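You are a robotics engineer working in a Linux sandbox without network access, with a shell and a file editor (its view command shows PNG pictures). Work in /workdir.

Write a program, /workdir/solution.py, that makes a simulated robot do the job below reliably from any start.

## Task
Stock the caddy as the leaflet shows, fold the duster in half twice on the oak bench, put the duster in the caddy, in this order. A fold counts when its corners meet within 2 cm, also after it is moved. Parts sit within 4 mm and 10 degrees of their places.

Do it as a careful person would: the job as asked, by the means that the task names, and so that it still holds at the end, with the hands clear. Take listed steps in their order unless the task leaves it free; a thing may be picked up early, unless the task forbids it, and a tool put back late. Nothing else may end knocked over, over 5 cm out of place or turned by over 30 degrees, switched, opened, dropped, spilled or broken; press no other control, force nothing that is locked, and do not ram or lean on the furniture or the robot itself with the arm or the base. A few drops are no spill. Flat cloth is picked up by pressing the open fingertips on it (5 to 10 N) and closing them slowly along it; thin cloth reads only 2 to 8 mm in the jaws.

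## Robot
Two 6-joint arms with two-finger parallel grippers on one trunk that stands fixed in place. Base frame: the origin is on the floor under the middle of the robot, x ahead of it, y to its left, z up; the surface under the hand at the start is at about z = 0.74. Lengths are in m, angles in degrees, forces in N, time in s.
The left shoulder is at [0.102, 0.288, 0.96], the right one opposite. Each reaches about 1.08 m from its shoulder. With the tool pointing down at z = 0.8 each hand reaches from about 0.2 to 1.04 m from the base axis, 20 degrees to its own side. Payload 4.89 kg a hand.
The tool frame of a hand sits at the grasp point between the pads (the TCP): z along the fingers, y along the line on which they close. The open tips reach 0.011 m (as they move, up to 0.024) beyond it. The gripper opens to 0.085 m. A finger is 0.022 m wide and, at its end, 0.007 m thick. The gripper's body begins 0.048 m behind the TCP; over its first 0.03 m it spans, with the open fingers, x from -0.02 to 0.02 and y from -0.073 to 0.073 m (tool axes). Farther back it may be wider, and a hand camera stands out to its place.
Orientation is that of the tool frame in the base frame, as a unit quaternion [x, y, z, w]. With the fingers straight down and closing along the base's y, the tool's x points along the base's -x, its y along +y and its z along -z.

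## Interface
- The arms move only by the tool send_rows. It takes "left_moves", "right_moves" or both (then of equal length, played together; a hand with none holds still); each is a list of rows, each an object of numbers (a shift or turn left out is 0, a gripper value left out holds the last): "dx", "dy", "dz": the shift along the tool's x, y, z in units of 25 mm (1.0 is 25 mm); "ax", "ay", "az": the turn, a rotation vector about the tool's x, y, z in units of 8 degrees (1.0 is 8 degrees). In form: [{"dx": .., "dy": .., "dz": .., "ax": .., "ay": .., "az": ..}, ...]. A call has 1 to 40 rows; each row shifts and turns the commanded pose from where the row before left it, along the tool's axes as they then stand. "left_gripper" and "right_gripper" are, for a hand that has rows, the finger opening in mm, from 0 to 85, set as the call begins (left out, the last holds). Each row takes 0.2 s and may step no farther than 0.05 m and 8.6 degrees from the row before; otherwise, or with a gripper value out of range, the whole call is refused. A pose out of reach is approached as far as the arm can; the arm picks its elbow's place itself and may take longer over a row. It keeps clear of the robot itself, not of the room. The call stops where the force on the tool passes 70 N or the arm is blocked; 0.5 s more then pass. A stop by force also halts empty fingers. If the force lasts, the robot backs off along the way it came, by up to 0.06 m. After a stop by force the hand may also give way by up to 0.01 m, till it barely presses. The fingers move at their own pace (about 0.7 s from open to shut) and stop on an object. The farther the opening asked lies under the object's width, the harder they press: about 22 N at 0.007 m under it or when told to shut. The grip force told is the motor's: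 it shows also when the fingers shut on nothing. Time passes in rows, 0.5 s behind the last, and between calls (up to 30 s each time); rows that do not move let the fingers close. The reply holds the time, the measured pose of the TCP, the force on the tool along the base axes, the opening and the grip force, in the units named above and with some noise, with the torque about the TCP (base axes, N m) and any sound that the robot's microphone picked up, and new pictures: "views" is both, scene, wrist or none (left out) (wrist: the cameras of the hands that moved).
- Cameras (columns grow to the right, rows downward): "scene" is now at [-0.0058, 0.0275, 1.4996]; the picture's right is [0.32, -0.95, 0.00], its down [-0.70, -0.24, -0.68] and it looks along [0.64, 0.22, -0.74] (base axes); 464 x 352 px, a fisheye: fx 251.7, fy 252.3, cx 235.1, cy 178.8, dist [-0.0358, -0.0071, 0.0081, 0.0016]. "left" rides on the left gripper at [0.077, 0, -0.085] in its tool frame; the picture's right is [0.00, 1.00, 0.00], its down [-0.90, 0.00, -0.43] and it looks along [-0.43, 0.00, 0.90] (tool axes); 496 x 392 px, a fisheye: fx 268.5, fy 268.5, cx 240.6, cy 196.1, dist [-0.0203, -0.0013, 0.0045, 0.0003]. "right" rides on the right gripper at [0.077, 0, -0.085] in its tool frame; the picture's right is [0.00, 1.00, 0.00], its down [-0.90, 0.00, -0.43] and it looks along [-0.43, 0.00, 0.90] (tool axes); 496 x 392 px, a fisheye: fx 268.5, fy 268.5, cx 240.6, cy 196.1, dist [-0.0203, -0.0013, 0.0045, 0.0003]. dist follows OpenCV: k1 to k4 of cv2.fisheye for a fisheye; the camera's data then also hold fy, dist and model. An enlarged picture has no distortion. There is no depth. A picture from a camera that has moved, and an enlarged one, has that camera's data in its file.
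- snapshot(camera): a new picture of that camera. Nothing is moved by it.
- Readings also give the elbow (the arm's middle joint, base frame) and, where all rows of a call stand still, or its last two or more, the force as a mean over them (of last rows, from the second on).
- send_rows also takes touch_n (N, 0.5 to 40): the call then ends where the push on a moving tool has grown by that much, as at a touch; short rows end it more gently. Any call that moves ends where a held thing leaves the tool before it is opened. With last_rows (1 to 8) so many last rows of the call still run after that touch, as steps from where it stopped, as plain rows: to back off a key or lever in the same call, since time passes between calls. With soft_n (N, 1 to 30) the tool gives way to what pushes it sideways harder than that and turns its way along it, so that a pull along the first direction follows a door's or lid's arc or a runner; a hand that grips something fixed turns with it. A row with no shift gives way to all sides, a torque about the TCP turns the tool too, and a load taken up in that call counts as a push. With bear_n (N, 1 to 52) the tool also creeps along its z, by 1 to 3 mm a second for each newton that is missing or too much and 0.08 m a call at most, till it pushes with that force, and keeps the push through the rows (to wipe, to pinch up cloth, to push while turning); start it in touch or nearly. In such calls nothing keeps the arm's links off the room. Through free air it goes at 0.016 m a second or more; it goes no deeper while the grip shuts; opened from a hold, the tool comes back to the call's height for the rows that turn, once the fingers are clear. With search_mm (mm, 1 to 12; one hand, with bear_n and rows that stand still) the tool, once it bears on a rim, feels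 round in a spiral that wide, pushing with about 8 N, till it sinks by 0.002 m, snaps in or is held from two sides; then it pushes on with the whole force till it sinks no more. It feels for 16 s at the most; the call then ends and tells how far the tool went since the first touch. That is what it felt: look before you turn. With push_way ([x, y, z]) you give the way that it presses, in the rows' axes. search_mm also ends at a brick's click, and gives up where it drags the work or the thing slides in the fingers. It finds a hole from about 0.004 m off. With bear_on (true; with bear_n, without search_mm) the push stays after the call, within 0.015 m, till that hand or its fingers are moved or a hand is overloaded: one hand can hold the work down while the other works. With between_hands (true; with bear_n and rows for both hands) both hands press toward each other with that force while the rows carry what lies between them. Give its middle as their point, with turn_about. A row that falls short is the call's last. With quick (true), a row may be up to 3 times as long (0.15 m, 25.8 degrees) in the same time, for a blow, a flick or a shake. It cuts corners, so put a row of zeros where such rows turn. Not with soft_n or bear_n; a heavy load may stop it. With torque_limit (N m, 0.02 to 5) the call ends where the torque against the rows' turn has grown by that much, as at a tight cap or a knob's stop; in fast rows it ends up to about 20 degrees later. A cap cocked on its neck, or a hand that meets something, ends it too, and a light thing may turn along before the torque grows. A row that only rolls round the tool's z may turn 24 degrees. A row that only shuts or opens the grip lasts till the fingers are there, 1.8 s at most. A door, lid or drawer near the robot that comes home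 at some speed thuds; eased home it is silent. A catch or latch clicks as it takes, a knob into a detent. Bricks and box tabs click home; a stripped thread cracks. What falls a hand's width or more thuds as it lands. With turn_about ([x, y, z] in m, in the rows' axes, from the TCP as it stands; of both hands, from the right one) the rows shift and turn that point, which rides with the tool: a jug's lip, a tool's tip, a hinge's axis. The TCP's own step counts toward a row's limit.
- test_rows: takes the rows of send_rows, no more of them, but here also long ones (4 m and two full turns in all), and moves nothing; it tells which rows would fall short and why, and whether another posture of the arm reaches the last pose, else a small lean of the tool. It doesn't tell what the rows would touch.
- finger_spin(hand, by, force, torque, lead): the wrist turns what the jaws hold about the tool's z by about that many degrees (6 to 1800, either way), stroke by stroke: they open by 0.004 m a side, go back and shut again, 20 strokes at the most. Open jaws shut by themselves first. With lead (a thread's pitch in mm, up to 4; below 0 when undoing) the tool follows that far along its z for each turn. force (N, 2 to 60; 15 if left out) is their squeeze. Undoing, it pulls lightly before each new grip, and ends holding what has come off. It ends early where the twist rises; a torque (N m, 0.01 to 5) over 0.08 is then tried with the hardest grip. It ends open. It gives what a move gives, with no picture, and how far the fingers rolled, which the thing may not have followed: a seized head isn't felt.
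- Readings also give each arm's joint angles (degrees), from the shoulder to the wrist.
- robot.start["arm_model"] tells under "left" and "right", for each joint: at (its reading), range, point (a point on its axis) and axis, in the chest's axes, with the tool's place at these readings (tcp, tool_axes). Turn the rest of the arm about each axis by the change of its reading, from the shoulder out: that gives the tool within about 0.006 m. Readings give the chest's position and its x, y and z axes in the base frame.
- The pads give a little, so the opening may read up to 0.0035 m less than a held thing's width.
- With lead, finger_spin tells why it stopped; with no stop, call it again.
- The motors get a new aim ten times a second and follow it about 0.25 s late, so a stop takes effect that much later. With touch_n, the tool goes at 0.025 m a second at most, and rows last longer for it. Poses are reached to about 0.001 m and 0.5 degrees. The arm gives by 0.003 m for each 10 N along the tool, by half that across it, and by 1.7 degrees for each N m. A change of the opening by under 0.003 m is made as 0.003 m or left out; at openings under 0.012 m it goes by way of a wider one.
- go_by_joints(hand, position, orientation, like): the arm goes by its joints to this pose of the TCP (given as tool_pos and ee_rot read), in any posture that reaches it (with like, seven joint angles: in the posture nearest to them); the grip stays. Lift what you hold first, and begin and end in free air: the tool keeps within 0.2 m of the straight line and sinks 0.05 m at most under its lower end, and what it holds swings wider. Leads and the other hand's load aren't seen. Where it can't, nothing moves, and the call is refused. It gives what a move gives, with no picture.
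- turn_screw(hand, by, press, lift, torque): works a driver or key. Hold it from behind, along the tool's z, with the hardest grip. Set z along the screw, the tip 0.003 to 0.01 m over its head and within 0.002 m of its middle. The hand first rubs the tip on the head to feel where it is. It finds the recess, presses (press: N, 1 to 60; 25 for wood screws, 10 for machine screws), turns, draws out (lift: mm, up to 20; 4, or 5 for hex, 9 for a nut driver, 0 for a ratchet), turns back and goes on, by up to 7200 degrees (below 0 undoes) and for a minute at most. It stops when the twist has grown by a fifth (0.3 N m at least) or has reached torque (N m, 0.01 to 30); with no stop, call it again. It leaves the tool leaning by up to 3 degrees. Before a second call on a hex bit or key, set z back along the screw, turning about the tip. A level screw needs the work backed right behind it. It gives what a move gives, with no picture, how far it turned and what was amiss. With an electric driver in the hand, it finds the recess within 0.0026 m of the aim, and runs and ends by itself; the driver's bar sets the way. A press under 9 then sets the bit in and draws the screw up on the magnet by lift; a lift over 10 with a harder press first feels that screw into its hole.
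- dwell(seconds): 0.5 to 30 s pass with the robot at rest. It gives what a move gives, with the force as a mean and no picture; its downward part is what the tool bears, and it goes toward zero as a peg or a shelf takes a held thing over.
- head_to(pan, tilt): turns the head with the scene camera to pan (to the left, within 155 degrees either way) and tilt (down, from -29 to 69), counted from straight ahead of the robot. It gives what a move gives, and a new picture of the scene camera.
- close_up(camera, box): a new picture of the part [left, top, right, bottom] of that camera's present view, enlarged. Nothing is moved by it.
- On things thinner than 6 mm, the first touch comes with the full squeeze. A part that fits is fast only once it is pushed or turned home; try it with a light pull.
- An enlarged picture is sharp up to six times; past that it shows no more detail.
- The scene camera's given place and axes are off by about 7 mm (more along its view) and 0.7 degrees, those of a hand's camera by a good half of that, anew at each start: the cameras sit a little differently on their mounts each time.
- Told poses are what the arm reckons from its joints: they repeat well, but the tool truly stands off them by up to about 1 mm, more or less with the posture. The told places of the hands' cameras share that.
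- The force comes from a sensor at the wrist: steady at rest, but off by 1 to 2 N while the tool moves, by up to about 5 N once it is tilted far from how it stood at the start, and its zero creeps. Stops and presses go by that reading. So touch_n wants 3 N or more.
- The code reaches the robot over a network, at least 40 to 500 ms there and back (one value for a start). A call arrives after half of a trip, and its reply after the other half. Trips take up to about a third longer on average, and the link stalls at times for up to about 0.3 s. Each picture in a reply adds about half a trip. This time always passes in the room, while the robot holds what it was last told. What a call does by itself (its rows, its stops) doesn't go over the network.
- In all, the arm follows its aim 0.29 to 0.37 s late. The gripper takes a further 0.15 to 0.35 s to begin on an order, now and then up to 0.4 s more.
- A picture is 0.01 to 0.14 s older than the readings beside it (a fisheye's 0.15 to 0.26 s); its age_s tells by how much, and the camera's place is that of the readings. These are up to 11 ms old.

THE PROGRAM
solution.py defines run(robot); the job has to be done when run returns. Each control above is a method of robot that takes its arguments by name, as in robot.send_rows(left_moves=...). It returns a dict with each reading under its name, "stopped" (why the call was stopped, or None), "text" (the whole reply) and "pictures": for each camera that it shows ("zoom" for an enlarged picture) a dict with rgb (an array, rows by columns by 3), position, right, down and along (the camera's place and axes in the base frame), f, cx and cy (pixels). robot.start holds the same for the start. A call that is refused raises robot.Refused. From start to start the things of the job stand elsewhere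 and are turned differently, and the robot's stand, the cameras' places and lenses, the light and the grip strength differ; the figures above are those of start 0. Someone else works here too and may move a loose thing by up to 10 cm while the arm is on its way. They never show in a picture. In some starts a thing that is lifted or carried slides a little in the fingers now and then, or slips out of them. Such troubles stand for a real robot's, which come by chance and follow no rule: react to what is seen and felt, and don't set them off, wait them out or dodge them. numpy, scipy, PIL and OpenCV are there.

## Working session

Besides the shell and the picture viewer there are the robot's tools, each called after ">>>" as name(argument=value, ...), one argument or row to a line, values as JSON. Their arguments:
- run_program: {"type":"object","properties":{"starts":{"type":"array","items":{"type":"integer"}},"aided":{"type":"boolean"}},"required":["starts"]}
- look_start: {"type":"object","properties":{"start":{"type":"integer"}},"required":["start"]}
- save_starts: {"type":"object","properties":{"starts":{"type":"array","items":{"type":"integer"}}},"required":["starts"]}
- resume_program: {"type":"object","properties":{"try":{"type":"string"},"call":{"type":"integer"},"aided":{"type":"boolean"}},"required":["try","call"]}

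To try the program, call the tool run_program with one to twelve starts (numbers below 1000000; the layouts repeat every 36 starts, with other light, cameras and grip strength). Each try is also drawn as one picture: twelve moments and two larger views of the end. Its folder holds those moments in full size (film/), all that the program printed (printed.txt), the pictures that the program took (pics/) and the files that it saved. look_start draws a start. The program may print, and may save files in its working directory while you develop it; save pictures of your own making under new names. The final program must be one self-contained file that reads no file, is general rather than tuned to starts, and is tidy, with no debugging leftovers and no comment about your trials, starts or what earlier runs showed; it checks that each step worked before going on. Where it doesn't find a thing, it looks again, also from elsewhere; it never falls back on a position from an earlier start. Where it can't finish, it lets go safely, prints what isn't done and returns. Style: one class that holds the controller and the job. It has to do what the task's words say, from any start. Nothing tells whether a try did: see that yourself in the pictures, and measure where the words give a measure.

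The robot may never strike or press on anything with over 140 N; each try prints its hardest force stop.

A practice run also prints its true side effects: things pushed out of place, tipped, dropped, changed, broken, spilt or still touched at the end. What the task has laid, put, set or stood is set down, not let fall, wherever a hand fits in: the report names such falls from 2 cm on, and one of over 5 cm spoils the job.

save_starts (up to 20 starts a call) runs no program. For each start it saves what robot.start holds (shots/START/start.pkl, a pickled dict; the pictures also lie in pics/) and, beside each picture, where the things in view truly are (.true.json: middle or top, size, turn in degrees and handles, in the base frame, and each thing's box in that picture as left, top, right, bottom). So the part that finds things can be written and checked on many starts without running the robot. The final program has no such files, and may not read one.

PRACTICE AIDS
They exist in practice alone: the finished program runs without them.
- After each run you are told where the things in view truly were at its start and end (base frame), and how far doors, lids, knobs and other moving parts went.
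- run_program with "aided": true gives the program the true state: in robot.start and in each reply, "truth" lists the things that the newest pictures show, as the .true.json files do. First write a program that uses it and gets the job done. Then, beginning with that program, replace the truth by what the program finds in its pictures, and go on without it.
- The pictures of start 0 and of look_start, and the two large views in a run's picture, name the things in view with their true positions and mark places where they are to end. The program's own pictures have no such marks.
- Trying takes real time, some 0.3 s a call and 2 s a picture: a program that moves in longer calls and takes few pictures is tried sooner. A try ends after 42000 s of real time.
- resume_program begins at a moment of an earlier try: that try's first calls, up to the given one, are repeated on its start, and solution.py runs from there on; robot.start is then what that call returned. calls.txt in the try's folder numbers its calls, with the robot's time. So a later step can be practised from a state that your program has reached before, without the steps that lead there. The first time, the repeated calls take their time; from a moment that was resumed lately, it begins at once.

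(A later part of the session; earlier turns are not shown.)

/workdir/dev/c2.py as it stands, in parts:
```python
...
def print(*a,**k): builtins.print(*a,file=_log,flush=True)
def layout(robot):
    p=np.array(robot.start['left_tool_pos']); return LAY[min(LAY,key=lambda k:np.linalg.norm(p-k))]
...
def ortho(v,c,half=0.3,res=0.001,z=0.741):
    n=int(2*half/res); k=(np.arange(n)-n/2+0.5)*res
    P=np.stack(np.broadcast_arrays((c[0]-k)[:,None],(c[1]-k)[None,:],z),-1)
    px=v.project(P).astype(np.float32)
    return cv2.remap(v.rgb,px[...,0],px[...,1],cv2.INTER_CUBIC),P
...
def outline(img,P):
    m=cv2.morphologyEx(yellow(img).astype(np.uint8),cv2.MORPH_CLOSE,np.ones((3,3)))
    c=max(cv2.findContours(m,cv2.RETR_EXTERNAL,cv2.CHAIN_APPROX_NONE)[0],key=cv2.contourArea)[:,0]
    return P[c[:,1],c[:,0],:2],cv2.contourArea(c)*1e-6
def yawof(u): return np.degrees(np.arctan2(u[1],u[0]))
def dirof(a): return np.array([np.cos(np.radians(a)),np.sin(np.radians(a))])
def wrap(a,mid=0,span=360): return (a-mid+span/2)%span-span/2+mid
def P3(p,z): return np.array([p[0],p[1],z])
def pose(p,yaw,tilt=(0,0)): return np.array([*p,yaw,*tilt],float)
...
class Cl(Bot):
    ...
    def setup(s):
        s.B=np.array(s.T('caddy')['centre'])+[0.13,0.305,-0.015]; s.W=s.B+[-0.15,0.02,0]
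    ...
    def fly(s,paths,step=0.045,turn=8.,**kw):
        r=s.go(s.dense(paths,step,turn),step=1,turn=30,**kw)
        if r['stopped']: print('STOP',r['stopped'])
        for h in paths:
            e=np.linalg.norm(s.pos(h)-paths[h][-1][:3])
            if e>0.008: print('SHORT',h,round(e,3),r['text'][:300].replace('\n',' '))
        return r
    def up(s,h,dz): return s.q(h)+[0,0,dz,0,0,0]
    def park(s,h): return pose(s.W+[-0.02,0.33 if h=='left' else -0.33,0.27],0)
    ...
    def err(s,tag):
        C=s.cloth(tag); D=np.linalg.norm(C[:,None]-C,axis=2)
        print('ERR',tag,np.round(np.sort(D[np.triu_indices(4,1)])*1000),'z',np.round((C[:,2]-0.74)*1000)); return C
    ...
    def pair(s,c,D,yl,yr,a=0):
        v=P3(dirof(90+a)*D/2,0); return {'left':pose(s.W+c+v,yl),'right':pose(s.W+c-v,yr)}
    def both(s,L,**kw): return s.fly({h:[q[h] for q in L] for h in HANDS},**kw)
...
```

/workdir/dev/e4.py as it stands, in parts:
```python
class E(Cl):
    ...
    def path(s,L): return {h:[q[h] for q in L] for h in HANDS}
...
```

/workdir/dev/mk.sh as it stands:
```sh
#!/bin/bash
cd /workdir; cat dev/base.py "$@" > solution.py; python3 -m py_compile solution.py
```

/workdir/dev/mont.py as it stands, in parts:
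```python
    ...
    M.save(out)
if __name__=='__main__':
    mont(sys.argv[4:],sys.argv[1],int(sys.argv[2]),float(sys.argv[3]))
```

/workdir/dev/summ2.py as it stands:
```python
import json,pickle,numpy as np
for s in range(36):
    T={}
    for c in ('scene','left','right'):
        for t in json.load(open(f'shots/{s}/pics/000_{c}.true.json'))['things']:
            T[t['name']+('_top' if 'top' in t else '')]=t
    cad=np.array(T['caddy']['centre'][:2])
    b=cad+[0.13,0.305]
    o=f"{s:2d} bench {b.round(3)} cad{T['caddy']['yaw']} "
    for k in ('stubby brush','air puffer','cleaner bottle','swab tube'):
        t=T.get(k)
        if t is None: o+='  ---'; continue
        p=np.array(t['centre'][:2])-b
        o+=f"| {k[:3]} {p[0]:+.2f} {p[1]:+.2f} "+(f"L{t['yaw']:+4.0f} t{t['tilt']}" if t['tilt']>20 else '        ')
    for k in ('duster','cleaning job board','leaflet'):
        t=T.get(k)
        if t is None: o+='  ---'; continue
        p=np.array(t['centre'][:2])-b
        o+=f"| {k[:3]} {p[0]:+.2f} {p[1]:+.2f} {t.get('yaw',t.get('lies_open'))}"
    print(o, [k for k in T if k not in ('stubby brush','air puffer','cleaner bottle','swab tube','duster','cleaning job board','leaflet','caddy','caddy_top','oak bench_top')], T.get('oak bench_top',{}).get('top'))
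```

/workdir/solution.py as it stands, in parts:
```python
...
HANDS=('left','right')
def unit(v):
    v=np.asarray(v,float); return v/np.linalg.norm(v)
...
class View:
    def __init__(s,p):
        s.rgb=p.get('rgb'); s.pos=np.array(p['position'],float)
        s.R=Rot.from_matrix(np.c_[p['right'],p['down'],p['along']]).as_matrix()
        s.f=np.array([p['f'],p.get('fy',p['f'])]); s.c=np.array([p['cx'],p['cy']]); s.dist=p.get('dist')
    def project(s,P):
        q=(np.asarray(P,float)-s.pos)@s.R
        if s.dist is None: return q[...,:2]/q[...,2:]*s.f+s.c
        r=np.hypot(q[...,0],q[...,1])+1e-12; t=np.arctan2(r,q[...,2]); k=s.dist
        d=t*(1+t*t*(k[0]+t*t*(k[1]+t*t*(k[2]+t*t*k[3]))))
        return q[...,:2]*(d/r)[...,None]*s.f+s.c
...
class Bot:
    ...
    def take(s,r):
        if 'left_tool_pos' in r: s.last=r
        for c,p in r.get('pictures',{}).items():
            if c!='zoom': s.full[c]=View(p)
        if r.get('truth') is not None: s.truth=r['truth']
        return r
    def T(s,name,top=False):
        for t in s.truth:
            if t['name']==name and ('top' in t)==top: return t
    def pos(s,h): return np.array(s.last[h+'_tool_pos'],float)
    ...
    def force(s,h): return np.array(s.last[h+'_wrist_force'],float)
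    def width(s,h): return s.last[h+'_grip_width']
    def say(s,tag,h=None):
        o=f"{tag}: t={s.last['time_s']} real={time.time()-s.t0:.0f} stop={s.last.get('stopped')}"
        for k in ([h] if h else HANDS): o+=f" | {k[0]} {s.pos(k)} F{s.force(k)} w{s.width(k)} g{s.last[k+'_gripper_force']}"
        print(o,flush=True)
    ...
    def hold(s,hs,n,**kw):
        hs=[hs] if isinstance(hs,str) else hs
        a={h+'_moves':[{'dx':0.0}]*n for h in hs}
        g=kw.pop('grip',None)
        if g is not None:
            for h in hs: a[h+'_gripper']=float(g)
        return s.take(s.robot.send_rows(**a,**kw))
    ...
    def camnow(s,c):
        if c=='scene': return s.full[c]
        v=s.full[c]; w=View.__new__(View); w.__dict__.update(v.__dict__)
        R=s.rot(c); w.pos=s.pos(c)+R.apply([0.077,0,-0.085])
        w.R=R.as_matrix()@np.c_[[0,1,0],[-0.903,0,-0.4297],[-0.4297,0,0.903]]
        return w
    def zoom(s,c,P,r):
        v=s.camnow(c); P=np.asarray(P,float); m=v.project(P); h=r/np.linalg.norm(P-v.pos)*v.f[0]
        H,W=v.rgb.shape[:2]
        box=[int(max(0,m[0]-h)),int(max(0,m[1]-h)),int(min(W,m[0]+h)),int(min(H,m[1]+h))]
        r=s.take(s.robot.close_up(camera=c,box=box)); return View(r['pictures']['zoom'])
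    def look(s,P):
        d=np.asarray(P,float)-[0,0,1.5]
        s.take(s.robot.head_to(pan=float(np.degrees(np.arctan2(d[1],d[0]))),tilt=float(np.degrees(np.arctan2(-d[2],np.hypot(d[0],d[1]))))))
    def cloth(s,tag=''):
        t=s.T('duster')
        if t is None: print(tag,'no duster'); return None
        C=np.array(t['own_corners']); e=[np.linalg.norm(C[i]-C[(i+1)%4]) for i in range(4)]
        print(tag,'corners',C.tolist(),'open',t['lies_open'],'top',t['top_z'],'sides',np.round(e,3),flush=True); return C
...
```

View /tmp/m.png

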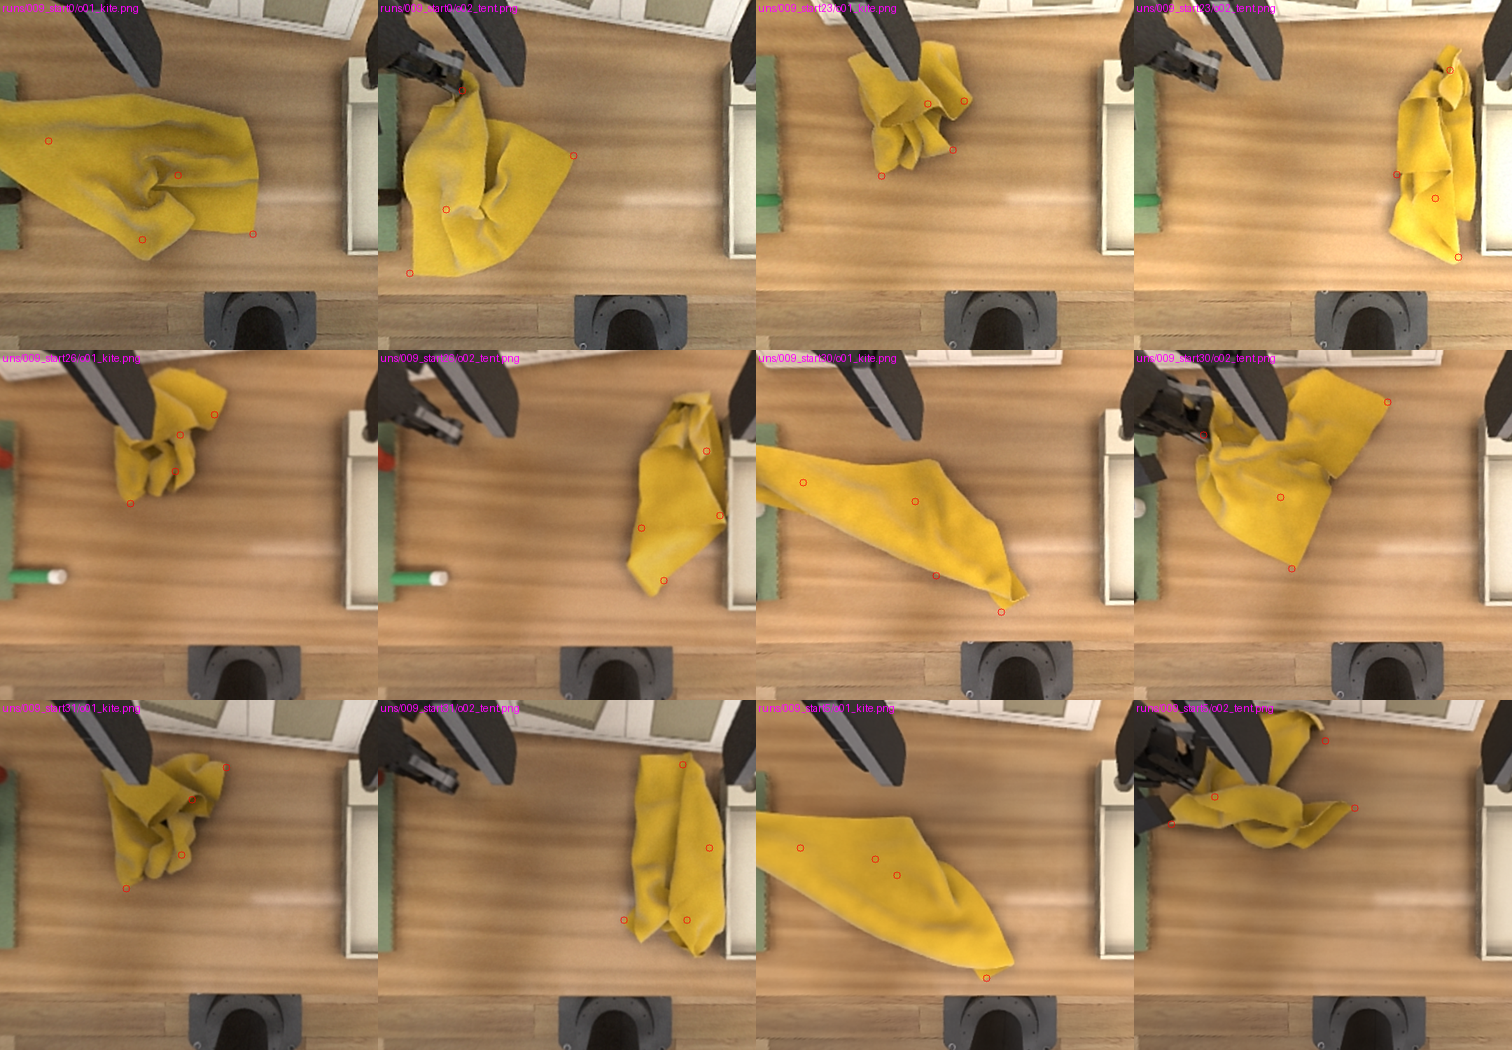

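```bash
cd /workdir; python3 dev/summ2.py 2>/dev/null | head -45 | cut -c1-220; cat shots/0/pics/*scene*.true.json 2>/dev/null | head -c 2500; ls shots/0 shots/0/pics
```

```text
 0 bench [0.678 0.08 ] cad-90.0 | stu -0.18 +0.26         | air -0.04 +0.35         | cle -0.10 +0.38         | swa -0.24 +0.39         | dus -0.04 +0.06 0.21| cle -0.13 +0.33 -90.0| lea +0.17 -0.02 -99.0 [] [0.678, 0.08
 1 bench [ 0.728 -0.02 ] cad-90.0 | stu -0.05 +0.38         | air -0.24 +0.32         | cle -0.25 +0.41         | swa -0.12 +0.37         | dus -0.04 +0.02 0.21| cle -0.14 +0.33 -91.0| lea +0.15 +0.06 -96.0 [] [0.728, -0
 2 bench [0.728 0.03 ] cad-90.0 | stu -0.20 +0.26         | air -0.08 +0.32         | cle -0.07 +0.22 L  +0 t90| swa -0.24 +0.31         | dus -0.04 +0.02 0.24| cle -0.13 +0.34 -90.0| lea +0.17 +0.06 -85.0 [] [0.728, 0.0
 3 bench [0.728 0.08 ] cad-90.0 | stu +0.03 +0.34 L -92 t90| air -0.10 +0.34         | cle -0.22 +0.21 L  -2 t90| swa -0.17 +0.40         | dus -0.11 +0.01 0.26| cle -0.13 +0.33 -90.0| lea +0.16 +0.07 -87.0 [] [0.728, 0.
 4 bench [0.778 0.13 ] cad-90.0 | stu -0.14 +0.32         | air -0.27 +0.35         | cle -0.11 +0.26         | swa -0.18 +0.33         | dus -0.06 -0.00 0.22| cle -0.16 +0.30 -103.0  --- [] [0.778, 0.13, 0.74]
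 5 bench [0.678 0.03 ] cad-90.0 | stu -0.10 +0.28         | air -0.25 +0.33         | cle -0.22 +0.40         | swa -0.01 +0.36         | dus -0.06 +0.01 0.22| cle -0.13 +0.34 -90.0| lea +0.17 +0.01 -96.0 [] [0.678, 0.03
 6 bench [ 0.728 -0.02 ] cad-90.0 | stu -0.15 +0.38         | air +0.05 +0.36 L -98 t80| cle -0.14 +0.30         | swa -0.08 +0.26         | dus -0.07 +0.01 0.19| cle -0.13 +0.34 -90.0  --- [] None
 7 bench [0.778 0.03 ] cad-90.0 | stu -0.20 +0.31         | air -0.01 +0.29         | cle -0.11 +0.31         | swa -0.24 +0.38         | dus -0.08 +0.06 0.22| cle -0.13 +0.34 -90.0  --- [] [0.778, 0.03, 0.74]
 8 bench [0.678 0.13 ] cad-90.0 | stu -0.15 +0.41         | air -0.11 +0.21 L  +5 t80| cle -0.00 +0.22 L  +4 t90| swa -0.19 +0.34         | dus -0.06 +0.02 0.19| cle -0.13 +0.34 -90.0| lea +0.12 +0.05 -93.0 [] [0.678, 0.
 9 bench [ 0.678 -0.02 ] cad-90.0 | stu -0.02 +0.22 L+180 t90| air -0.02 +0.33         | cle -0.12 +0.22 L  +2 t90| swa -0.25 +0.28         | dus -0.09 +0.05 0.21| cle -0.13 +0.34 -90.0| lea +0.17 +0.08 -93.0 [] [0.678, 
10 bench [ 0.728 -0.02 ] cad-90.0 | stu -0.09 +0.35         | air -0.23 +0.39         | cle -0.01 +0.22 L-176 t90| swa -0.14 +0.34         | dus -0.02 +0.06 0.2| cle -0.13 +0.34 -90.0| lea +0.18 -0.02 -95.0 [] [0.728, -0
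11 bench [ 0.728 -0.02 ] cad-90.0 | stu -0.02 +0.26         | air -0.07 +0.35         | cle -0.15 +0.39         | swa -0.10 +0.28         | dus -0.09 -0.01 0.22| cle -0.14 +0.33 -90.0| lea +0.14 -0.01 -94.0 [] [0.728, -0
12 bench [ 0.728 -0.02 ] cad-90.0 | stu -0.16 +0.33         | air -0.24 +0.31         | cle -0.03 +0.41         | swa +0.02 +0.34 L +89 t89| dus -0.05 +0.02 0.21| cle -0.14 +0.34 -90.0  --- [] None
13 bench [ 0.678 -0.07 ] cad-90.0 | stu -0.14 +0.31         | air -0.18 +0.19 L -23 t80| cle -0.25 +0.38         | swa -0.29 +0.32 L -93 t89| dus -0.11 +0.03 0.19| cle -0.13 +0.34 -90.0| lea +0.16 +0.11 -95.0 [] [0.678, 
14 bench [0.778 0.08 ] cad-90.0 | stu -0.25 +0.32         | air -0.14 +0.31         | cle +0.04 +0.31 L +90 t90| swa -0.22 +0.27         | dus -0.08 +0.03 0.2| cle -0.13 +0.33 -90.0  --- [] [0.778, 0.08, 0.74]
15 bench [ 0.728 -0.02 ] cad-90.0 | stu -0.01 +0.33         | air -0.01 +0.40         | cle -0.28 +0.29 L -90 t90| swa -0.07 +0.35         | dus -0.11 -0.01 0.2| cle -0.12 +0.33 -90.0| lea +0.16 +0.03 -94.0 [] [0.728, -0
16 bench [ 0.728 -0.02 ] cad-90.0 | stu -0.07 +0.39         | air +0.07 +0.37 L -57 t80| cle -0.10 +0.22 L-180 t90| swa -0.14 +0.33         | dus -0.10 +0.05 0.2| cle -0.13 +0.34 -90.0| lea +0.17 -0.01 -84.0 [] [0.728, -
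17 bench [0.678 0.03 ] cad-90.0 | stu -0.05 +0.22 L-180 t90| air -0.15 +0.38         | cle -0.20 +0.31         | swa -0.02 +0.36         | dus -0.04 +0.04 0.21| cle -0.13 +0.34 -90.0| lea +0.15 +0.02 -84.0 [] [0.678, 0.0
18 bench [ 0.728 -0.02 ] cad-90.0 | stu +0.04 +0.33 L +85 t90| air -0.19 +0.27         | cle -0.12 +0.28         | swa -0.25 +0.34         | dus -0.10 +0.06 0.2| cle -0.13 +0.31 -96.0| lea +0.15 -0.00 -91.0 [] [0.728, -0
19 bench [0.678 0.13 ] cad-90.0 | stu -0.23 +0.29         | air -0.05 +0.32         | cle -0.16 +0.34         | swa -0.11 +0.34         | dus -0.03 +0.02 0.21| cle -0.14 +0.30 -96.0| lea +0.17 +0.10 -81.0 [] None
20 bench [ 0.728 -0.02 ] cad-90.0 | stu -0.09 +0.34         | air -0.15 +0.38         | cle -0.07 +0.40         | swa -0.24 +0.28         | dus -0.05 +0.05 0.2| cle -0.15 +0.33 -86.0| lea +0.14 +0.08 -85.0 [] [0.728, -0.
21 bench [0.678 0.08 ] cad-90.0 | stu -0.02 +0.28         | air -0.10 +0.29         | cle -0.26 +0.31         | swa -0.16 +0.27         | dus -0.07 -0.00 0.25| cle -0.14 +0.31 -100.0| lea +0.16 +0.06 -101.0 [] [0.678, 0.
22 bench [ 0.678 -0.02 ] cad-90.0 | stu -0.19 +0.36         | air -0.01 +0.26         | cle -0.14 +0.34         | swa -0.02 +0.41         | dus -0.07 +0.01 0.25| cle -0.13 +0.34 -90.0| lea +0.18 +0.07 -95.0 [] [0.678, -0
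23 bench [0.678 0.03 ] cad-90.0 | stu -0.00 +0.36         | air -0.11 +0.40         | cle -0.02 +0.41         | swa -0.19 +0.26         | dus -0.04 +0.07 0.2| cle -0.11 +0.33 -88.0| lea +0.17 -0.01 -87.0 [] [0.678, 0.03,
24 bench [0.678 0.08 ] cad-90.0 | stu -0.18 +0.27         | air -0.06 +0.40         | cle -0.22 +0.37         | swa -0.26 +0.23 L+174 t89| dus -0.14 +0.01 0.21| cle -0.13 +0.33 -90.0| lea +0.16 +0.03 -86.0 [] [0.678, 0.0
25 bench [0.678 0.03 ] cad-90.0 | stu -0.25 +0.40         | air -0.05 +0.40         | cle +0.03 +0.34 L +90 t90| swa -0.15 +0.30         | dus -0.08 +0.02 0.19| cle -0.13 +0.34 -90.0| lea +0.15 +0.02 -95.0 [] [0.678, 0.0
26 bench [0.678 0.03 ] cad-90.0 | stu -0.24 +0.38         | air -0.06 +0.27         | cle -0.13 +0.33         | swa -0.22 +0.23 L-180 t89| dus -0.01 +0.06 0.21| cle -0.13 +0.34 -90.0| lea +0.18 +0.08 -82.0 [] [0.678, 0.0
27 bench [0.778 0.03 ] cad-90.0 | stu -0.27 +0.26 L -81 t90| air -0.12 +0.40         | cle -0.23 +0.39         | swa -0.13 +0.35         | dus -0.08 +0.03 0.21| cle -0.10 +0.33 -90.0  --- [] [0.778, 0.03, 0.74]
28 bench [0.778 0.08 ] cad-90.0 | stu -0.03 +0.28         | air -0.07 +0.34         | cle -0.10 +0.27         | swa -0.16 +0.23 L  -1 t89| dus -0.02 +0.03 0.17| cle -0.14 +0.33 -90.0  --- [] None
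29 bench [ 0.728 -0.02 ] cad-90.0 | stu -0.15 +0.40         | air +0.05 +0.26 L -90 t80| cle -0.13 +0.29         | swa -0.18 +0.27         | dus -0.02 +0.03 0.2| cle -0.13 +0.34 -90.0| lea +0.14 -0.00 -91.0 [] None
30 bench [0.678 0.08 ] cad-90.0 | stu -0.25 +0.30         | air -0.05 +0.40         | cle -0.12 +0.29         | swa -0.23 +0.41         | dus -0.09 -0.01 0.2| cle -0.13 +0.33 -90.0| lea +0.17 +0.07 -90.0 [] [0.678, 0.08,
31 bench [0.678 0.03 ] cad-90.0 | stu -0.01 +0.35         | air -0.01 +0.28         | cle -0.12 +0.30         | swa -0.18 +0.40         | dus -0.06 +0.06 0.21| cle -0.13 +0.34 -90.0| lea +0.14 -0.02 -96.0 [] [0.678, 0.03
32 bench [0.728 0.13 ] cad-90.0 | stu +0.03 +0.25 L-108 t90| air -0.25 +0.38         | cle -0.22 +0.29         | swa -0.15 +0.38         | dus -0.08 +0.04 0.2| cle -0.13 +0.34 -90.0  --- [] [0.728, 0.13, 0.74]
33 bench [0.678 0.03 ] cad-90.0 | stu -0.09 +0.37         | air -0.24 +0.29         | cle -0.06 +0.26         | swa -0.17 +0.36         | dus -0.03 +0.07 0.2| cle -0.13 +0.32 -87.0| lea +0.13 -0.00 -92.0 [] [0.678, 0.03,
34 bench [ 0.778 -0.07 ] cad-90.0 | stu -0.11 +0.39         | air -0.31 +0.40 L -81 t80| cle -0.03 +0.37         | swa -0.16 +0.37         | dus -0.10 +0.01 0.2| cle -0.13 +0.34 -90.0| lea +0.19 -0.01 -93.0 [] [0.778, -0
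35 bench [0.678 0.03 ] cad-90.0 | stu -0.10 +0.35         | air -0.16 +0.19 L-175 t80| cle -0.13 +0.30         | swa -0.26 +0.38         | dus -0.09 +0.01 0.2| cle -0.14 +0.34 -90.0| lea +0.16 +0.12 -86.0 [] [0.678, 0.03
{"time_s": 0.0, "things": [{"name": "stubby brush", "centre": [0.499, 0.344, 0.786], "size": [0.025, 0.025, 0.075], "yaw": -158.0, "tilt": 0, "foot_top_z": [0.749, 0.824], "box": [194, 185, 202, 203]}, {"name": "air puffer", "centre": [0.643, 0.434, 0.795], "size": [0.042, 0.04, 0.092], "yaw": 141.0, "tilt": 0, "foot_top_z": [0.749, 0.841], "box": [188, 154, 198, 171]}, {"name": "cleaner bottle", "centre": [0.582, 0.459, 0.785], "size": [0.028, 0.028, 0.072], "yaw": 41.0, "tilt": 0, "foot_top_z": [0.749, 0.821], "box": [177, 164, 185, 180]}, {"name": "swab tube", "centre": [0.435, 0.467, 0.783], "size": [0.019, 0.019, 0.068], "yaw": -29.0, "tilt": 0, "foot_top_z": [0.749, 0.817], "box": [158, 190, 165, 205]}, {"name": "duster", "centre": [0.638, 0.136, 0.759], "corners": [[0.549, 0.187, 0.741], [0.565, 0.077, 0.77], [0.695, 0.052, 0.75], [0.715, 0.201, 0.751]], "top_z": 0.791, "own_corners": [[0.581, 0.111, 0.741], [0.549, 0.187, 0.741], [0.624, 0.12, 0.776], [0.659, 0.075, 0.741]], "lies_open": 0.21, "box": [242, 169, 285, 207]}, {"name": "oak bench", "top": [0.678, 0.08, 0.74], "size": [0.842, 0.63], "yaw": -90.0}, {"name": "caddy", "top": [0.521, -0.225, 0.746], "size": [0.198, 0.196], "yaw": -90.0}, {"name": "cleaning job board", "centre": [0.548, 0.415, 0.744], "size": [0.15, 0.25, 0.009], "yaw": -90.0, "tilt": 0, "foot_top_z": [0.74, 0.749], "box": [158, 161, 217, 217]}, {"name": "caddy", "centre": [0.548, -0.225, 0.755], "size": [0.212, 0.264, 0.03], "yaw": -90.0, "tilt": 0, "foot_top_z": [0.74, 0.77], "box": [314, 192, 377, 273]}, {"name": "leaflet",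 "centre": [0.846, 0.062, 0.873], "size": [0.42, 0.193, 0.265], "yaw": -99.0, "tilt": 0, "foot_top_z": [0.74, 1.005], "box": [238, 91, 344, 191]}]}shots/0:
pics
start.pkl

shots/0/pics:
000_left.json
000_left.png
000_left.true.json
000_right.json
000_right.png
000_right.true.json
000_scene.json
000_scene.png
000_scene.true.json
```

```bash
cd /workdir; cat > dev/c3.py <<'EOF'
L=0.31
def view_of(v): return dict(rgb=v.rgb,pos=v.pos,R=v.R,f=v.f,c=v.c,dist=v.dist)
def resample(o,step=0.002):
    o=np.r_[o,o[:1]]; d=np.r_[0,np.cumsum(np.hypot(*np.diff(o,axis=0).T))]; t=np.arange(0,d[-1],step)
    return np.c_[np.interp(t,d,o[:,0]),np.interp(t,d,o[:,1])]
def candidates(out):
    """convex bends of the outline: point, inward direction, angle, straightness"""
    from scipy.ndimage import gaussian_filter1d, maximum_filter1d
    o=gaussian_filter1d(resample(out),1,axis=0,mode='wrap'); n=len(o)
    if np.sum(o[:,0]*np.roll(o[:,1],-1)-o[:,1]*np.roll(o[:,0],-1))<0: o=o[::-1]
    a=np.roll(o,12,0)-o; b=np.roll(o,-12,0)-o
    ang=np.degrees(np.arctan2(b[:,0]*a[:,1]-b[:,1]*a[:,0],(a*b).sum(1)))%360
    res=[]
    for i in np.nonzero((-ang==maximum_filter1d(-ang,21,mode='wrap'))&(ang<160))[0]:
        arms=[]; dev=0
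        for sg in (-1,1):
            p=o[(i+sg*np.arange(3,26))%n]; u,sv,vt=np.linalg.svd(p-p.mean(0)); t=vt[0]*np.sign(vt[0]@(p[-1]-p[0])); arms.append(t); dev+=sv[1]/np.sqrt(len(p))
        an=np.degrees(np.arccos(np.clip(arms[0]@arms[1],-1,1)))
        u=unit(o[(i+np.arange(-15,16))%n].mean(0)-o[i])
        res.append(dict(p=o[i],u=u,ang=an,dev=dev,arms=arms,score=-abs(an-90)/25-dev/0.003))
    return res
class C3(Cl):
    def survey(s,tag,h='right'):
        o='left' if h=='right' else 'right'
        s.fly({h:[s.up(h,max(0,0.9-s.pos(h)[2])),pose(s.W+[0.085,0,0.385],0,(8.5,0))],o:[s.up(o,max(0,0.9-s.pos(o)[2])),s.park(o)]},grip=0)
        s.hold(h,1)
        v=s.camnow(h); px=v.project(s.W+[[0.2,0.29,0],[0.2,-0.27,0],[-0.2,0.29,0],[-0.2,-0.27,0],[0.2,0,0],[-0.2,0,0],[0,0.29,0],[0,-0.27,0]])
        box=[int(max(0,px[:,0].min())),int(max(0,px[:,1].min())),int(min(496,px[:,0].max())),int(min(392,px[:,1].max()))]
        z=View(s.take(s.robot.close_up(camera=h,box=box))['pictures']['zoom'])
        img,P=ortho(z,s.W); C=s.cloth(tag); out,a=outline(img,P); print('  area',round(a,4),'t',s.last['time_s'],'real',int(time.time()-s.t0))
        s.k+=1; pickle.dump(dict(view=view_of(z),C=C,W=s.W,tag=tag),open(f'v{s.k:02d}_{tag}.pkl','wb'))
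        s.img=img.copy(); s.tag=tag
        for p in (C if C is not None else []): s.mark(p,(255,0,0),5)
        return out,a,C
    def mark(s,p,col,r):
        cv2.circle(s.img,(int(300-(p[1]-s.W[1])*1000),int(300-(p[0]-s.W[0])*1000)),r,col,1)
        Image.fromarray(s.img[90:510,20:580]).save(f'o{s.k:02d}_{s.tag}.png')
    def pinch(s,g,w=50,f=7,steps=(25,0)):
        """g: hand -> (xy,yaw); returns the hands that hold"""
        dz=np.interp(w,[0,45,65,85],[0,0.001,0.005,0.013]); Q=lambda h,z: pose(P3(g[h][0],z),g[h][1])
        def at(q,z): q=q.copy(); q[2]=z; return q
        r=s.fly({h:[at(s.q(h),max(s.pos(h)[2],0.82)),Q(h,max(0.82,min(0.88,s.pos(h)[2]))),Q(h,0.777-dz)] for h in g},grip=w)
        if r['stopped'] or any(np.linalg.norm(s.pos(h)[:2]-g[h][0])>0.006 for h in g): print('NOREACH'); return None
        s.fly({h:[Q(h,0.7655-dz)] for h in g},step=0.004,bear_n=f,still=1); z0={h:s.pos(h)[2] for h in g}
        for x in steps: s.hold(list(g),3,grip=x,bear_n=f)
        s.fly({h:[s.up(h,0.012)] for h in g},step=0.012,still=1)
        print('PINCH w',w,{h:(s.width(h),round(float(z0[h]),4)) for h in g})
        return [h for h in g if s.width(h)>0.0012]
    def grab(s,g,inw,w=50):
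        held=s.pinch(g,w)
        if held is None: return []
        for k in (1,2):
            rest={h:(g[h][0]+inw[h]*0.008*k,g[h][1]) for h in g if h not in held}
            if rest: held+=s.pinch(rest,65,steps=(50,35,20,0)) or []
        return held
    def let_go(s,hs,away,w=28):
        s.hold(hs,2,grip=w)
        s.fly({h:[s.q(h)+[*(away*0.012),0.006,0,0,0],s.q(h)+[*(away*0.015),0.07,0,0,0]] for h in hs},step=0.025)
    def lay_one(s,h):
        sg=1 if h=='left' else -1; y=-90*sg; W=s.W
        s.fly({h:[s.up(h,0.12),pose(W+[-0.02,-0.08*sg,0.49],y)]},still=1)
        s.fly({h:[pose(W+[-0.02,-0.08*sg,0.42],y),pose(W+[-0.02,0.02*sg,0.30],y),pose(W+[-0.02,0.19*sg,0.032],y)]})
        s.let_go([h],np.array([0,sg]))
    def lay_two(s,shake):
        W=s.W; ql,qr=s.q('left'),s.q('right'); m=(ql+qr)[:3]/2-W; a=wrap(yawof(ql-qr)-90); d=np.linalg.norm((ql-qr)[:2]); x=-0.135; H=0.37; path=[]
        for t,z in ((0,0.12),(1/3,0.2),(2/3,H-0.06),(1,H)):
            path.append(s.pair(P3(m*(1-t)+t*np.array([x,0,0]),z),d,ql[3]*(1-t)-90*t,qr[3]*(1-t)+90*t,a*(1-t)))
        r=s.both(path,still=1)
        if r['stopped']: return False
        if d<0.32:
            r=s.both([s.pair([x,0,H],0.33,-90,90)],step=0.003,touch_n=3.5)
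            D=np.linalg.norm(s.pos('left')-s.pos('right')); print('STRETCH',round(d,3),round(D,3),s.force('left'),s.force('right'),s.width('left'),s.width('right'))
            D-=0.008 if r['stopped'] else 0
        else: D=d
        s.both([s.pair([x,0,H],D,-90,90)],step=0.01)
        if shake:
            s.both([s.pair([x+dx,0,H+dz],D,-90,90) for dx,dz in ((0.1,0.03),(0.1,0.03),(0,0),(0,0),(0.1,0.03),(0.1,0.03),(0,0),(0,0))],step=0.12,quick=True,still=3)
        s.cloth('hang'); s.zoom('scene',W+[x,0,H-0.17],0.25); s.cloth('hang')
        s.both([s.pair([x,0,0.33],D,-90,90),s.pair([x+0.03,0,0.27],D,-90,90),s.pair([0.125,0,0.032],D,-90,90)],step=0.035)
        print('laid',s.width('left'),s.width('right'))
        s.let_go(list(HANDS),np.array([1,0])); return True
    def smooth(s,n):
        out,a,C=s.survey('heap'); trust=[]
        for it in range(8):
            cs=candidates(out)
            for c in cs:
                c['true']=min(np.hypot(*(C[:,:2]-c['p']).T))<0.025
                c['score']+=3*c['true']; s.mark(c['p'],(0,0,255),2)
            best=None
            if a>0.036:
                for i,p in enumerate(cs):
                    for q in cs:
                        v=p['p']-q['p']; d=np.hypot(*v)
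                        if v[1]<0.07 or d<0.18 or d>0.37: continue
                        sc=p['score']+q['score']-max(0,0.27-d)/0.03-max(0,d-0.325)/0.012-(p['p'][0]+q['p'][0]-2*s.W[0])*3
                        if best is None or sc>best[0]: best=(sc,p,q)
            if best:
                _,p,q=best; e=yawof(q['p']-p['p']); print('PAIR',it,round(best[0],2),[(c['true'],int(c['ang'])) for c in (p,q)],round(np.hypot(*(p['p']-q['p'])),3),int(e))
                g={'left':(p['p']+p['u']*0.027,e),'right':(q['p']+q['u']*0.027,e+180)}; inw={'left':p['u'],'right':q['u']}
            else:
                p=max(cs,key=lambda c:c['score']); h='left' if p['p'][1]>s.W[1]-0.02 else 'right'; print('ONE',it,h,p['true'],int(p['ang']))
                g={h:(p['p']+p['u']*0.027,wrap(yawof(p['u']),-40 if h=='left' else 40,180))}; inw={h:p['u']}
            for h in g: s.mark(g[h][0],(255,255,255),8)
            held=s.grab(g,inw)
            if len(held)==2:
                if not s.lay_two((n+it)%2): s.hold(HANDS,3,grip=30)
            elif held:
                o='left' if held[0]=='right' else 'right'
                s.fly({o:[s.up(o,0.1),s.park(o)]}); s.lay_one(held[0])
            out,a,C=s.survey(f'it{it}')
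            if s.is_flat(C,a): print('FLAT after',it+1); return C
        return None
    def is_flat(s,C,a):
        return a>0.085 and min(np.linalg.norm(C[i]-C[i-1]) for i in range(4))>0.292
EOF
cat > dev/e7.py <<'EOF'
def run(robot):
    s=C3(robot); s.setup(); W=s.W; n=layout(robot); s.look(W+[0,0,0.05])
    print(robot.test_rows(left_moves=[{'dy':-30.0}])['text'])
    C=s.smooth(n)
    if C is None: return
    o=np.argsort(-C[:,1]); ml,mr=C[o[:2],:2].mean(0),C[o[2:],:2].mean(0); v=unit(ml-mr); e=yawof(-v)
    held=s.grab({'left':(ml-v*0.016,e),'right':(mr+v*0.016,e+180)},{'left':-v*0,'right':v*0})
    if len(held)<2: return
    D=np.linalg.norm(ml-mr)-0.034; lean=(0,30)[n%2]
    s.both([{h:s.up(h,0.17) for h in HANDS},s.pair([-0.1,0,0.19],D,-90,90)],step=0.025,still=2); s.err('hang1'); s.zoom('scene',W+[-0.1,0,0.1],0.22)
    end=s.pair([0.07,0,0.030 if lean==0 else 0.027],D,-90,90)
    for h in end: end[h][4]=lean
    s.both([s.pair([-0.09,0,0.16],D,-90,90),s.pair([-0.06,0,0.135],D,-90,90),end],step=0.02)
    s.let_go(list(HANDS),np.array([1,0]),20)
    out,a,C=s.survey('fold1'); C=s.err('fold1')
    o=np.argsort(-C[:,1]); cl=C[o[:2],:2].mean(0); cr=C[o[2:],:2].mean(0)
    v=unit(cl-cr); a=yawof(v)-90; m=(cl+cr)/2+dirof(a)*0.075
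    w=(50,70)[n//2%2]
    if not s.pinch({'right':(m,a)},w,f=9,steps=(55,40,25,0) if w>60 else (25,0)): return
    s.fly({'right':[s.up('right',0.17),pose(W+[-0.03,0.08,0.19],0)]},step=0.025,still=2); s.zoom('scene',s.pos('right')-[0,0,0.1],0.15); s.err('hang2')
    s.fly({'right':[pose(W+[-0.03,0.07,0.16],0),pose(W+[-0.03,0.04,0.135],0),pose(W+[-0.03,-0.09,0.031],0,(0,-lean))]},step=0.02)
    s.let_go(['right'],np.array([0,-1]),24)
    out,a,C=s.survey('fold2'); C=s.err('fold2')
    # transfer: pinch at the middle of the second crease
    y=out[np.abs(out[:,0]-out[:,0].mean())<0.02,1].min(); p=np.array([(out[:,0].min()+out[:,0].max())/2,y+0.02])
    if not s.pinch({'right':(p,0)},55,f=9): return
    well=np.array(s.T('caddy',True)['top'])
    s.fly({'right':[s.up('right',0.04)+[0,0.01,0,0,0,0],s.up('right',0.2)+[0,0.08,0,0,0,0],pose(well+[0,0.07,0.21],0)]},step=0.025,still=2); s.zoom('scene',s.pos('right')-[0,0,0.1],0.15); s.err('hang3')
    s.fly({'right':[pose(well+[0,0.07,0.175],0),pose(well+[0,0.04,0.14],0),pose(well+[0,-0.06,0.035],0)]},step=0.02)
    s.let_go(['right'],np.array([0,-0.3]),26)
    s.W=P3(well,0.74); s.survey('well'); s.err('well'); s.say('end')
EOF
bash dev/mk.sh dev/lay.py dev/c2.py dev/c3.py dev/e7.py; python3 - <<'EOF'
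import re
s=open('/workdir/solution.py').read(); print(len(s))
EOF
cat dev/lay.py | cut -c1-200 | head -3
```

```text
23235
LAY={(0.62, 0.46, 1.0): 0, (0.5, 0.26, 1.09): 1, (0.58, 0.42, 1.09): 2, (0.56, 0.38, 1.07): 3, (0.61, 0.5, 1.02): 4, (0.61, 0.41, 0.99): 5, (0.61, 0.33, 1.04): 6, (0.55, 0.35, 1.06): 7, (0.57, 0.47, 0
```

```bash
cd /workdir; cat > dev/mock.py <<'EOF'
"""Kinematic stand-in, only to catch coding errors before a real try."""
import sys,os,pickle,json,copy,numpy as np,cv2,importlib.util
from scipy.spatial.transform import Rotation as Rot
class Refused(Exception): pass
class Mock:
    Refused=Refused
    def __init__(s,n):
        s.start=pickle.load(open(f'/workdir/shots/{n}/start.pkl','rb'))
        s.truth=json.load(open(f'/workdir/shots/{n}/pics/000_scene.true.json'))['things']; s.start['truth']=s.truth
        s.st={k:v for k,v in s.start.items() if k!='pictures'}
        s.p={h:np.array(s.start[h+'_tool_pos']) for h in('left','right')}; s.R={h:Rot.from_quat(s.start[h+'_ee_rot']) for h in s.p}
        cad=[t for t in s.truth if t['name']=='caddy' and 'centre' in t][0]; s.W=np.array(cad['centre'])+[-0.02,0.325,-0.014]
        s.C=s.W+np.array([[1,1,0],[1,-1,0],[-1,-1,0],[-1,1,0]])*0.153
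        [t for t in s.truth if t['name']=='duster'][0]['own_corners']=s.C.tolist(); s.calls=0
    def pic(s,c,box=None):
        p=dict(s.start['pictures'][c])
        if c!='scene':
            p['position']=s.p[c]+s.R[c].apply([0.077,0,-0.085]); p['right'],p['down'],p['along']=s.R[c].apply([[0,1,0],[-0.903,0,-0.4297],[-0.4297,0,0.903]])
        if box is not None:
            assert box[2]>box[0] and box[3]>box[1],box
            k=496/max(box[2]-box[0],box[3]-box[1]); p.pop('dist',None); p.pop('fy',None); p['f']*=k*0.9; p['cx']=(p['cx']-box[0])*k; p['cy']=(p['cy']-box[1])*k
            img=np.zeros((int((box[3]-box[1])*k),int((box[2]-box[0])*k),3),np.uint8)+np.uint8([190,150,110])
            q=(s.C-p['position'])@np.c_[p['right'],p['down'],p['along']]
            cv2.fillPoly(img,[np.int32(q[:,:2]/q[:,2:]*p['f']+[p['cx'],p['cy']])],(210,175,50)); p['rgb']=img
        return p
    def reply(s,pics=None):
        s.calls+=1
        for h in s.p: s.st[h+'_tool_pos']=s.p[h].tolist(); s.st[h+'_ee_rot']=s.R[h].as_quat().tolist()
        r=copy.deepcopy(s.st); r.update(stopped=None,text='mock',pictures=pics or {}); return r
    def send_rows(s,**a):
        n={len(a[h+'_moves']) for h in s.p if h+'_moves' in a}; assert len(n)==1 and 1<=min(n)<=40,n
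        k=3 if a.get('quick') else 1
        for h in s.p:
            for r in a.get(h+'_moves',[]):
                d=np.array([r.get(x,0) for x in('dx','dy','dz')])*0.025; w=np.array([r.get(x,0) for x in('ax','ay','az')])*8
                assert np.linalg.norm(d)<=0.05*k and (np.linalg.norm(w)<=8.6*k or (np.hypot(w[0],w[1])<1e-3 and abs(w[2])<24)),(d,w)
                s.p[h]=s.p[h]+s.R[h].apply(d); s.R[h]=s.R[h]*Rot.from_rotvec(w,degrees=True)
            if h+'_gripper' in a: assert 0<=a[h+'_gripper']<=85; s.st[h+'_grip_width']=max(0.0024,a[h+'_gripper']/1000)
        s.st['time_s']+=min(n)*0.2+0.8; v=a.get('views')
        return s.reply({c:s.pic(c) for c in (['scene'] if v in('scene','both') else [])+([h for h in s.p if h+'_moves' in a] if v in('wrist','both') else [])})
    def test_rows(s,**a): return s.reply()
    def dwell(s,**a): return s.reply()
    def head_to(s,**a): return s.reply({'scene':s.pic('scene')})
    def snapshot(s,camera): return s.reply({camera:s.pic(camera)})
    def close_up(s,camera,box): return s.reply({'zoom':s.pic(camera,box)})
if __name__=='__main__':
    os.makedirs('/tmp/mock',exist_ok=True); os.chdir('/tmp/mock')
    for n in map(int,sys.argv[1:] or [0]):
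        sp=importlib.util.spec_from_file_location('sol','/workdir/solution.py'); m=importlib.util.module_from_spec(sp); sp.loader.exec_module(m)
        r=Mock(n); m.run(r); print('ok',n,'calls',r.calls,'sim',round(r.st['time_s']))
EOF
python3 dev/mock.py 0 1 2 3; cut -c1-150 /tmp/mock/log.txt | tail -32
```

```text
ok 0 calls 59 sim 101
ok 1 calls 60 sim 104
ok 2 calls 61 sim 103
ok 3 calls 62 sim 107
  area 0.0939 t 3.2 real 0
PAIR 0 6.78 [(np.True_, 89), (np.True_, 89)] 0.306 -89
PINCH w 50 {'left': (0.0024, 0.7635), 'right': (0.0024, 0.7635)}
STRETCH 0.266 0.33 [0. 0. 0.] [0. 0. 0.] 0.0024 0.0024
hang corners [[0.731, 0.253, 0.741], [0.731, -0.05299999999999999, 0.741], [0.42499999999999993, -0.05299999999999999, 0.741], [0.42499999999999993, 0
hang corners [[0.731, 0.253, 0.741], [0.731, -0.05299999999999999, 0.741], [0.42499999999999993, -0.05299999999999999, 0.741], [0.42499999999999993, 0
laid 0.0024 0.0024
it0 corners [[0.731, 0.253, 0.741], [0.731, -0.05299999999999999, 0.741], [0.42499999999999993, -0.05299999999999999, 0.741], [0.42499999999999993, 0.
  area 0.0939 t 34.0 real 0
FLAT after 1
PINCH w 50 {'left': (0.0024, 0.7635), 'right': (0.0024, 0.7635)}
hang1 corners [[0.731, 0.253, 0.741], [0.731, -0.05299999999999999, 0.741], [0.42499999999999993, -0.05299999999999999, 0.741], [0.42499999999999993, 
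ERR hang1 [306. 306. 306. 306. 433. 433.] z [1. 1. 1. 1.]
fold1 corners [[0.731, 0.253, 0.741], [0.731, -0.05299999999999999, 0.741], [0.42499999999999993, -0.05299999999999999, 0.741], [0.42499999999999993, 
  area 0.0939 t 58.80000000000001 real 0
fold1 corners [[0.731, 0.253, 0.741], [0.731, -0.05299999999999999, 0.741], [0.42499999999999993, -0.05299999999999999, 0.741], [0.42499999999999993, 
ERR fold1 [306. 306. 306. 306. 433. 433.] z [1. 1. 1. 1.]
PINCH w 70 {'right': (0.0024, 0.7585)}
hang2 corners [[0.731, 0.253, 0.741], [0.731, -0.05299999999999999, 0.741], [0.42499999999999993, -0.05299999999999999, 0.741], [0.42499999999999993, 
ERR hang2 [306. 306. 306. 306. 433. 433.] z [1. 1. 1. 1.]
fold2 corners [[0.731, 0.253, 0.741], [0.731, -0.05299999999999999, 0.741], [0.42499999999999993, -0.05299999999999999, 0.741], [0.42499999999999993, 
  area 0.0939 t 83.60000000000002 real 0
fold2 corners [[0.731, 0.253, 0.741], [0.731, -0.05299999999999999, 0.741], [0.42499999999999993, -0.05299999999999999, 0.741], [0.42499999999999993, 
ERR fold2 [306. 306. 306. 306. 433. 433.] z [1. 1. 1. 1.]
PINCH w 55 {'right': (0.0024, 0.7625)}
hang3 corners [[0.731, 0.253, 0.741], [0.731, -0.05299999999999999, 0.741], [0.42499999999999993, -0.05299999999999999, 0.741], [0.42499999999999993, 
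ERR hang3 [306. 306. 306. 306. 433. 433.] z [1. 1. 1. 1.]
well corners [[0.731, 0.253, 0.741], [0.731, -0.05299999999999999, 0.741], [0.42499999999999993, -0.05299999999999999, 0.741], [0.42499999999999993, 0
  area 0.0319 t 107.00000000000003 real 0
well corners [[0.731, 0.253, 0.741], [0.731, -0.05299999999999999, 0.741], [0.42499999999999993, -0.05299999999999999, 0.741], [0.42499999999999993, 0
ERR well [306. 306. 306. 306. 433. 433.] z [1. 1. 1. 1.]
end: t=107.00000000000003 real=1 stop=None | l [0.551 0.105 1.01 ] F[0. 0. 0.] w0.0024 g0.3 | r [ 0.656 -0.225  1.125] F[0. 0. 0.] w0.0024 g0.1
```

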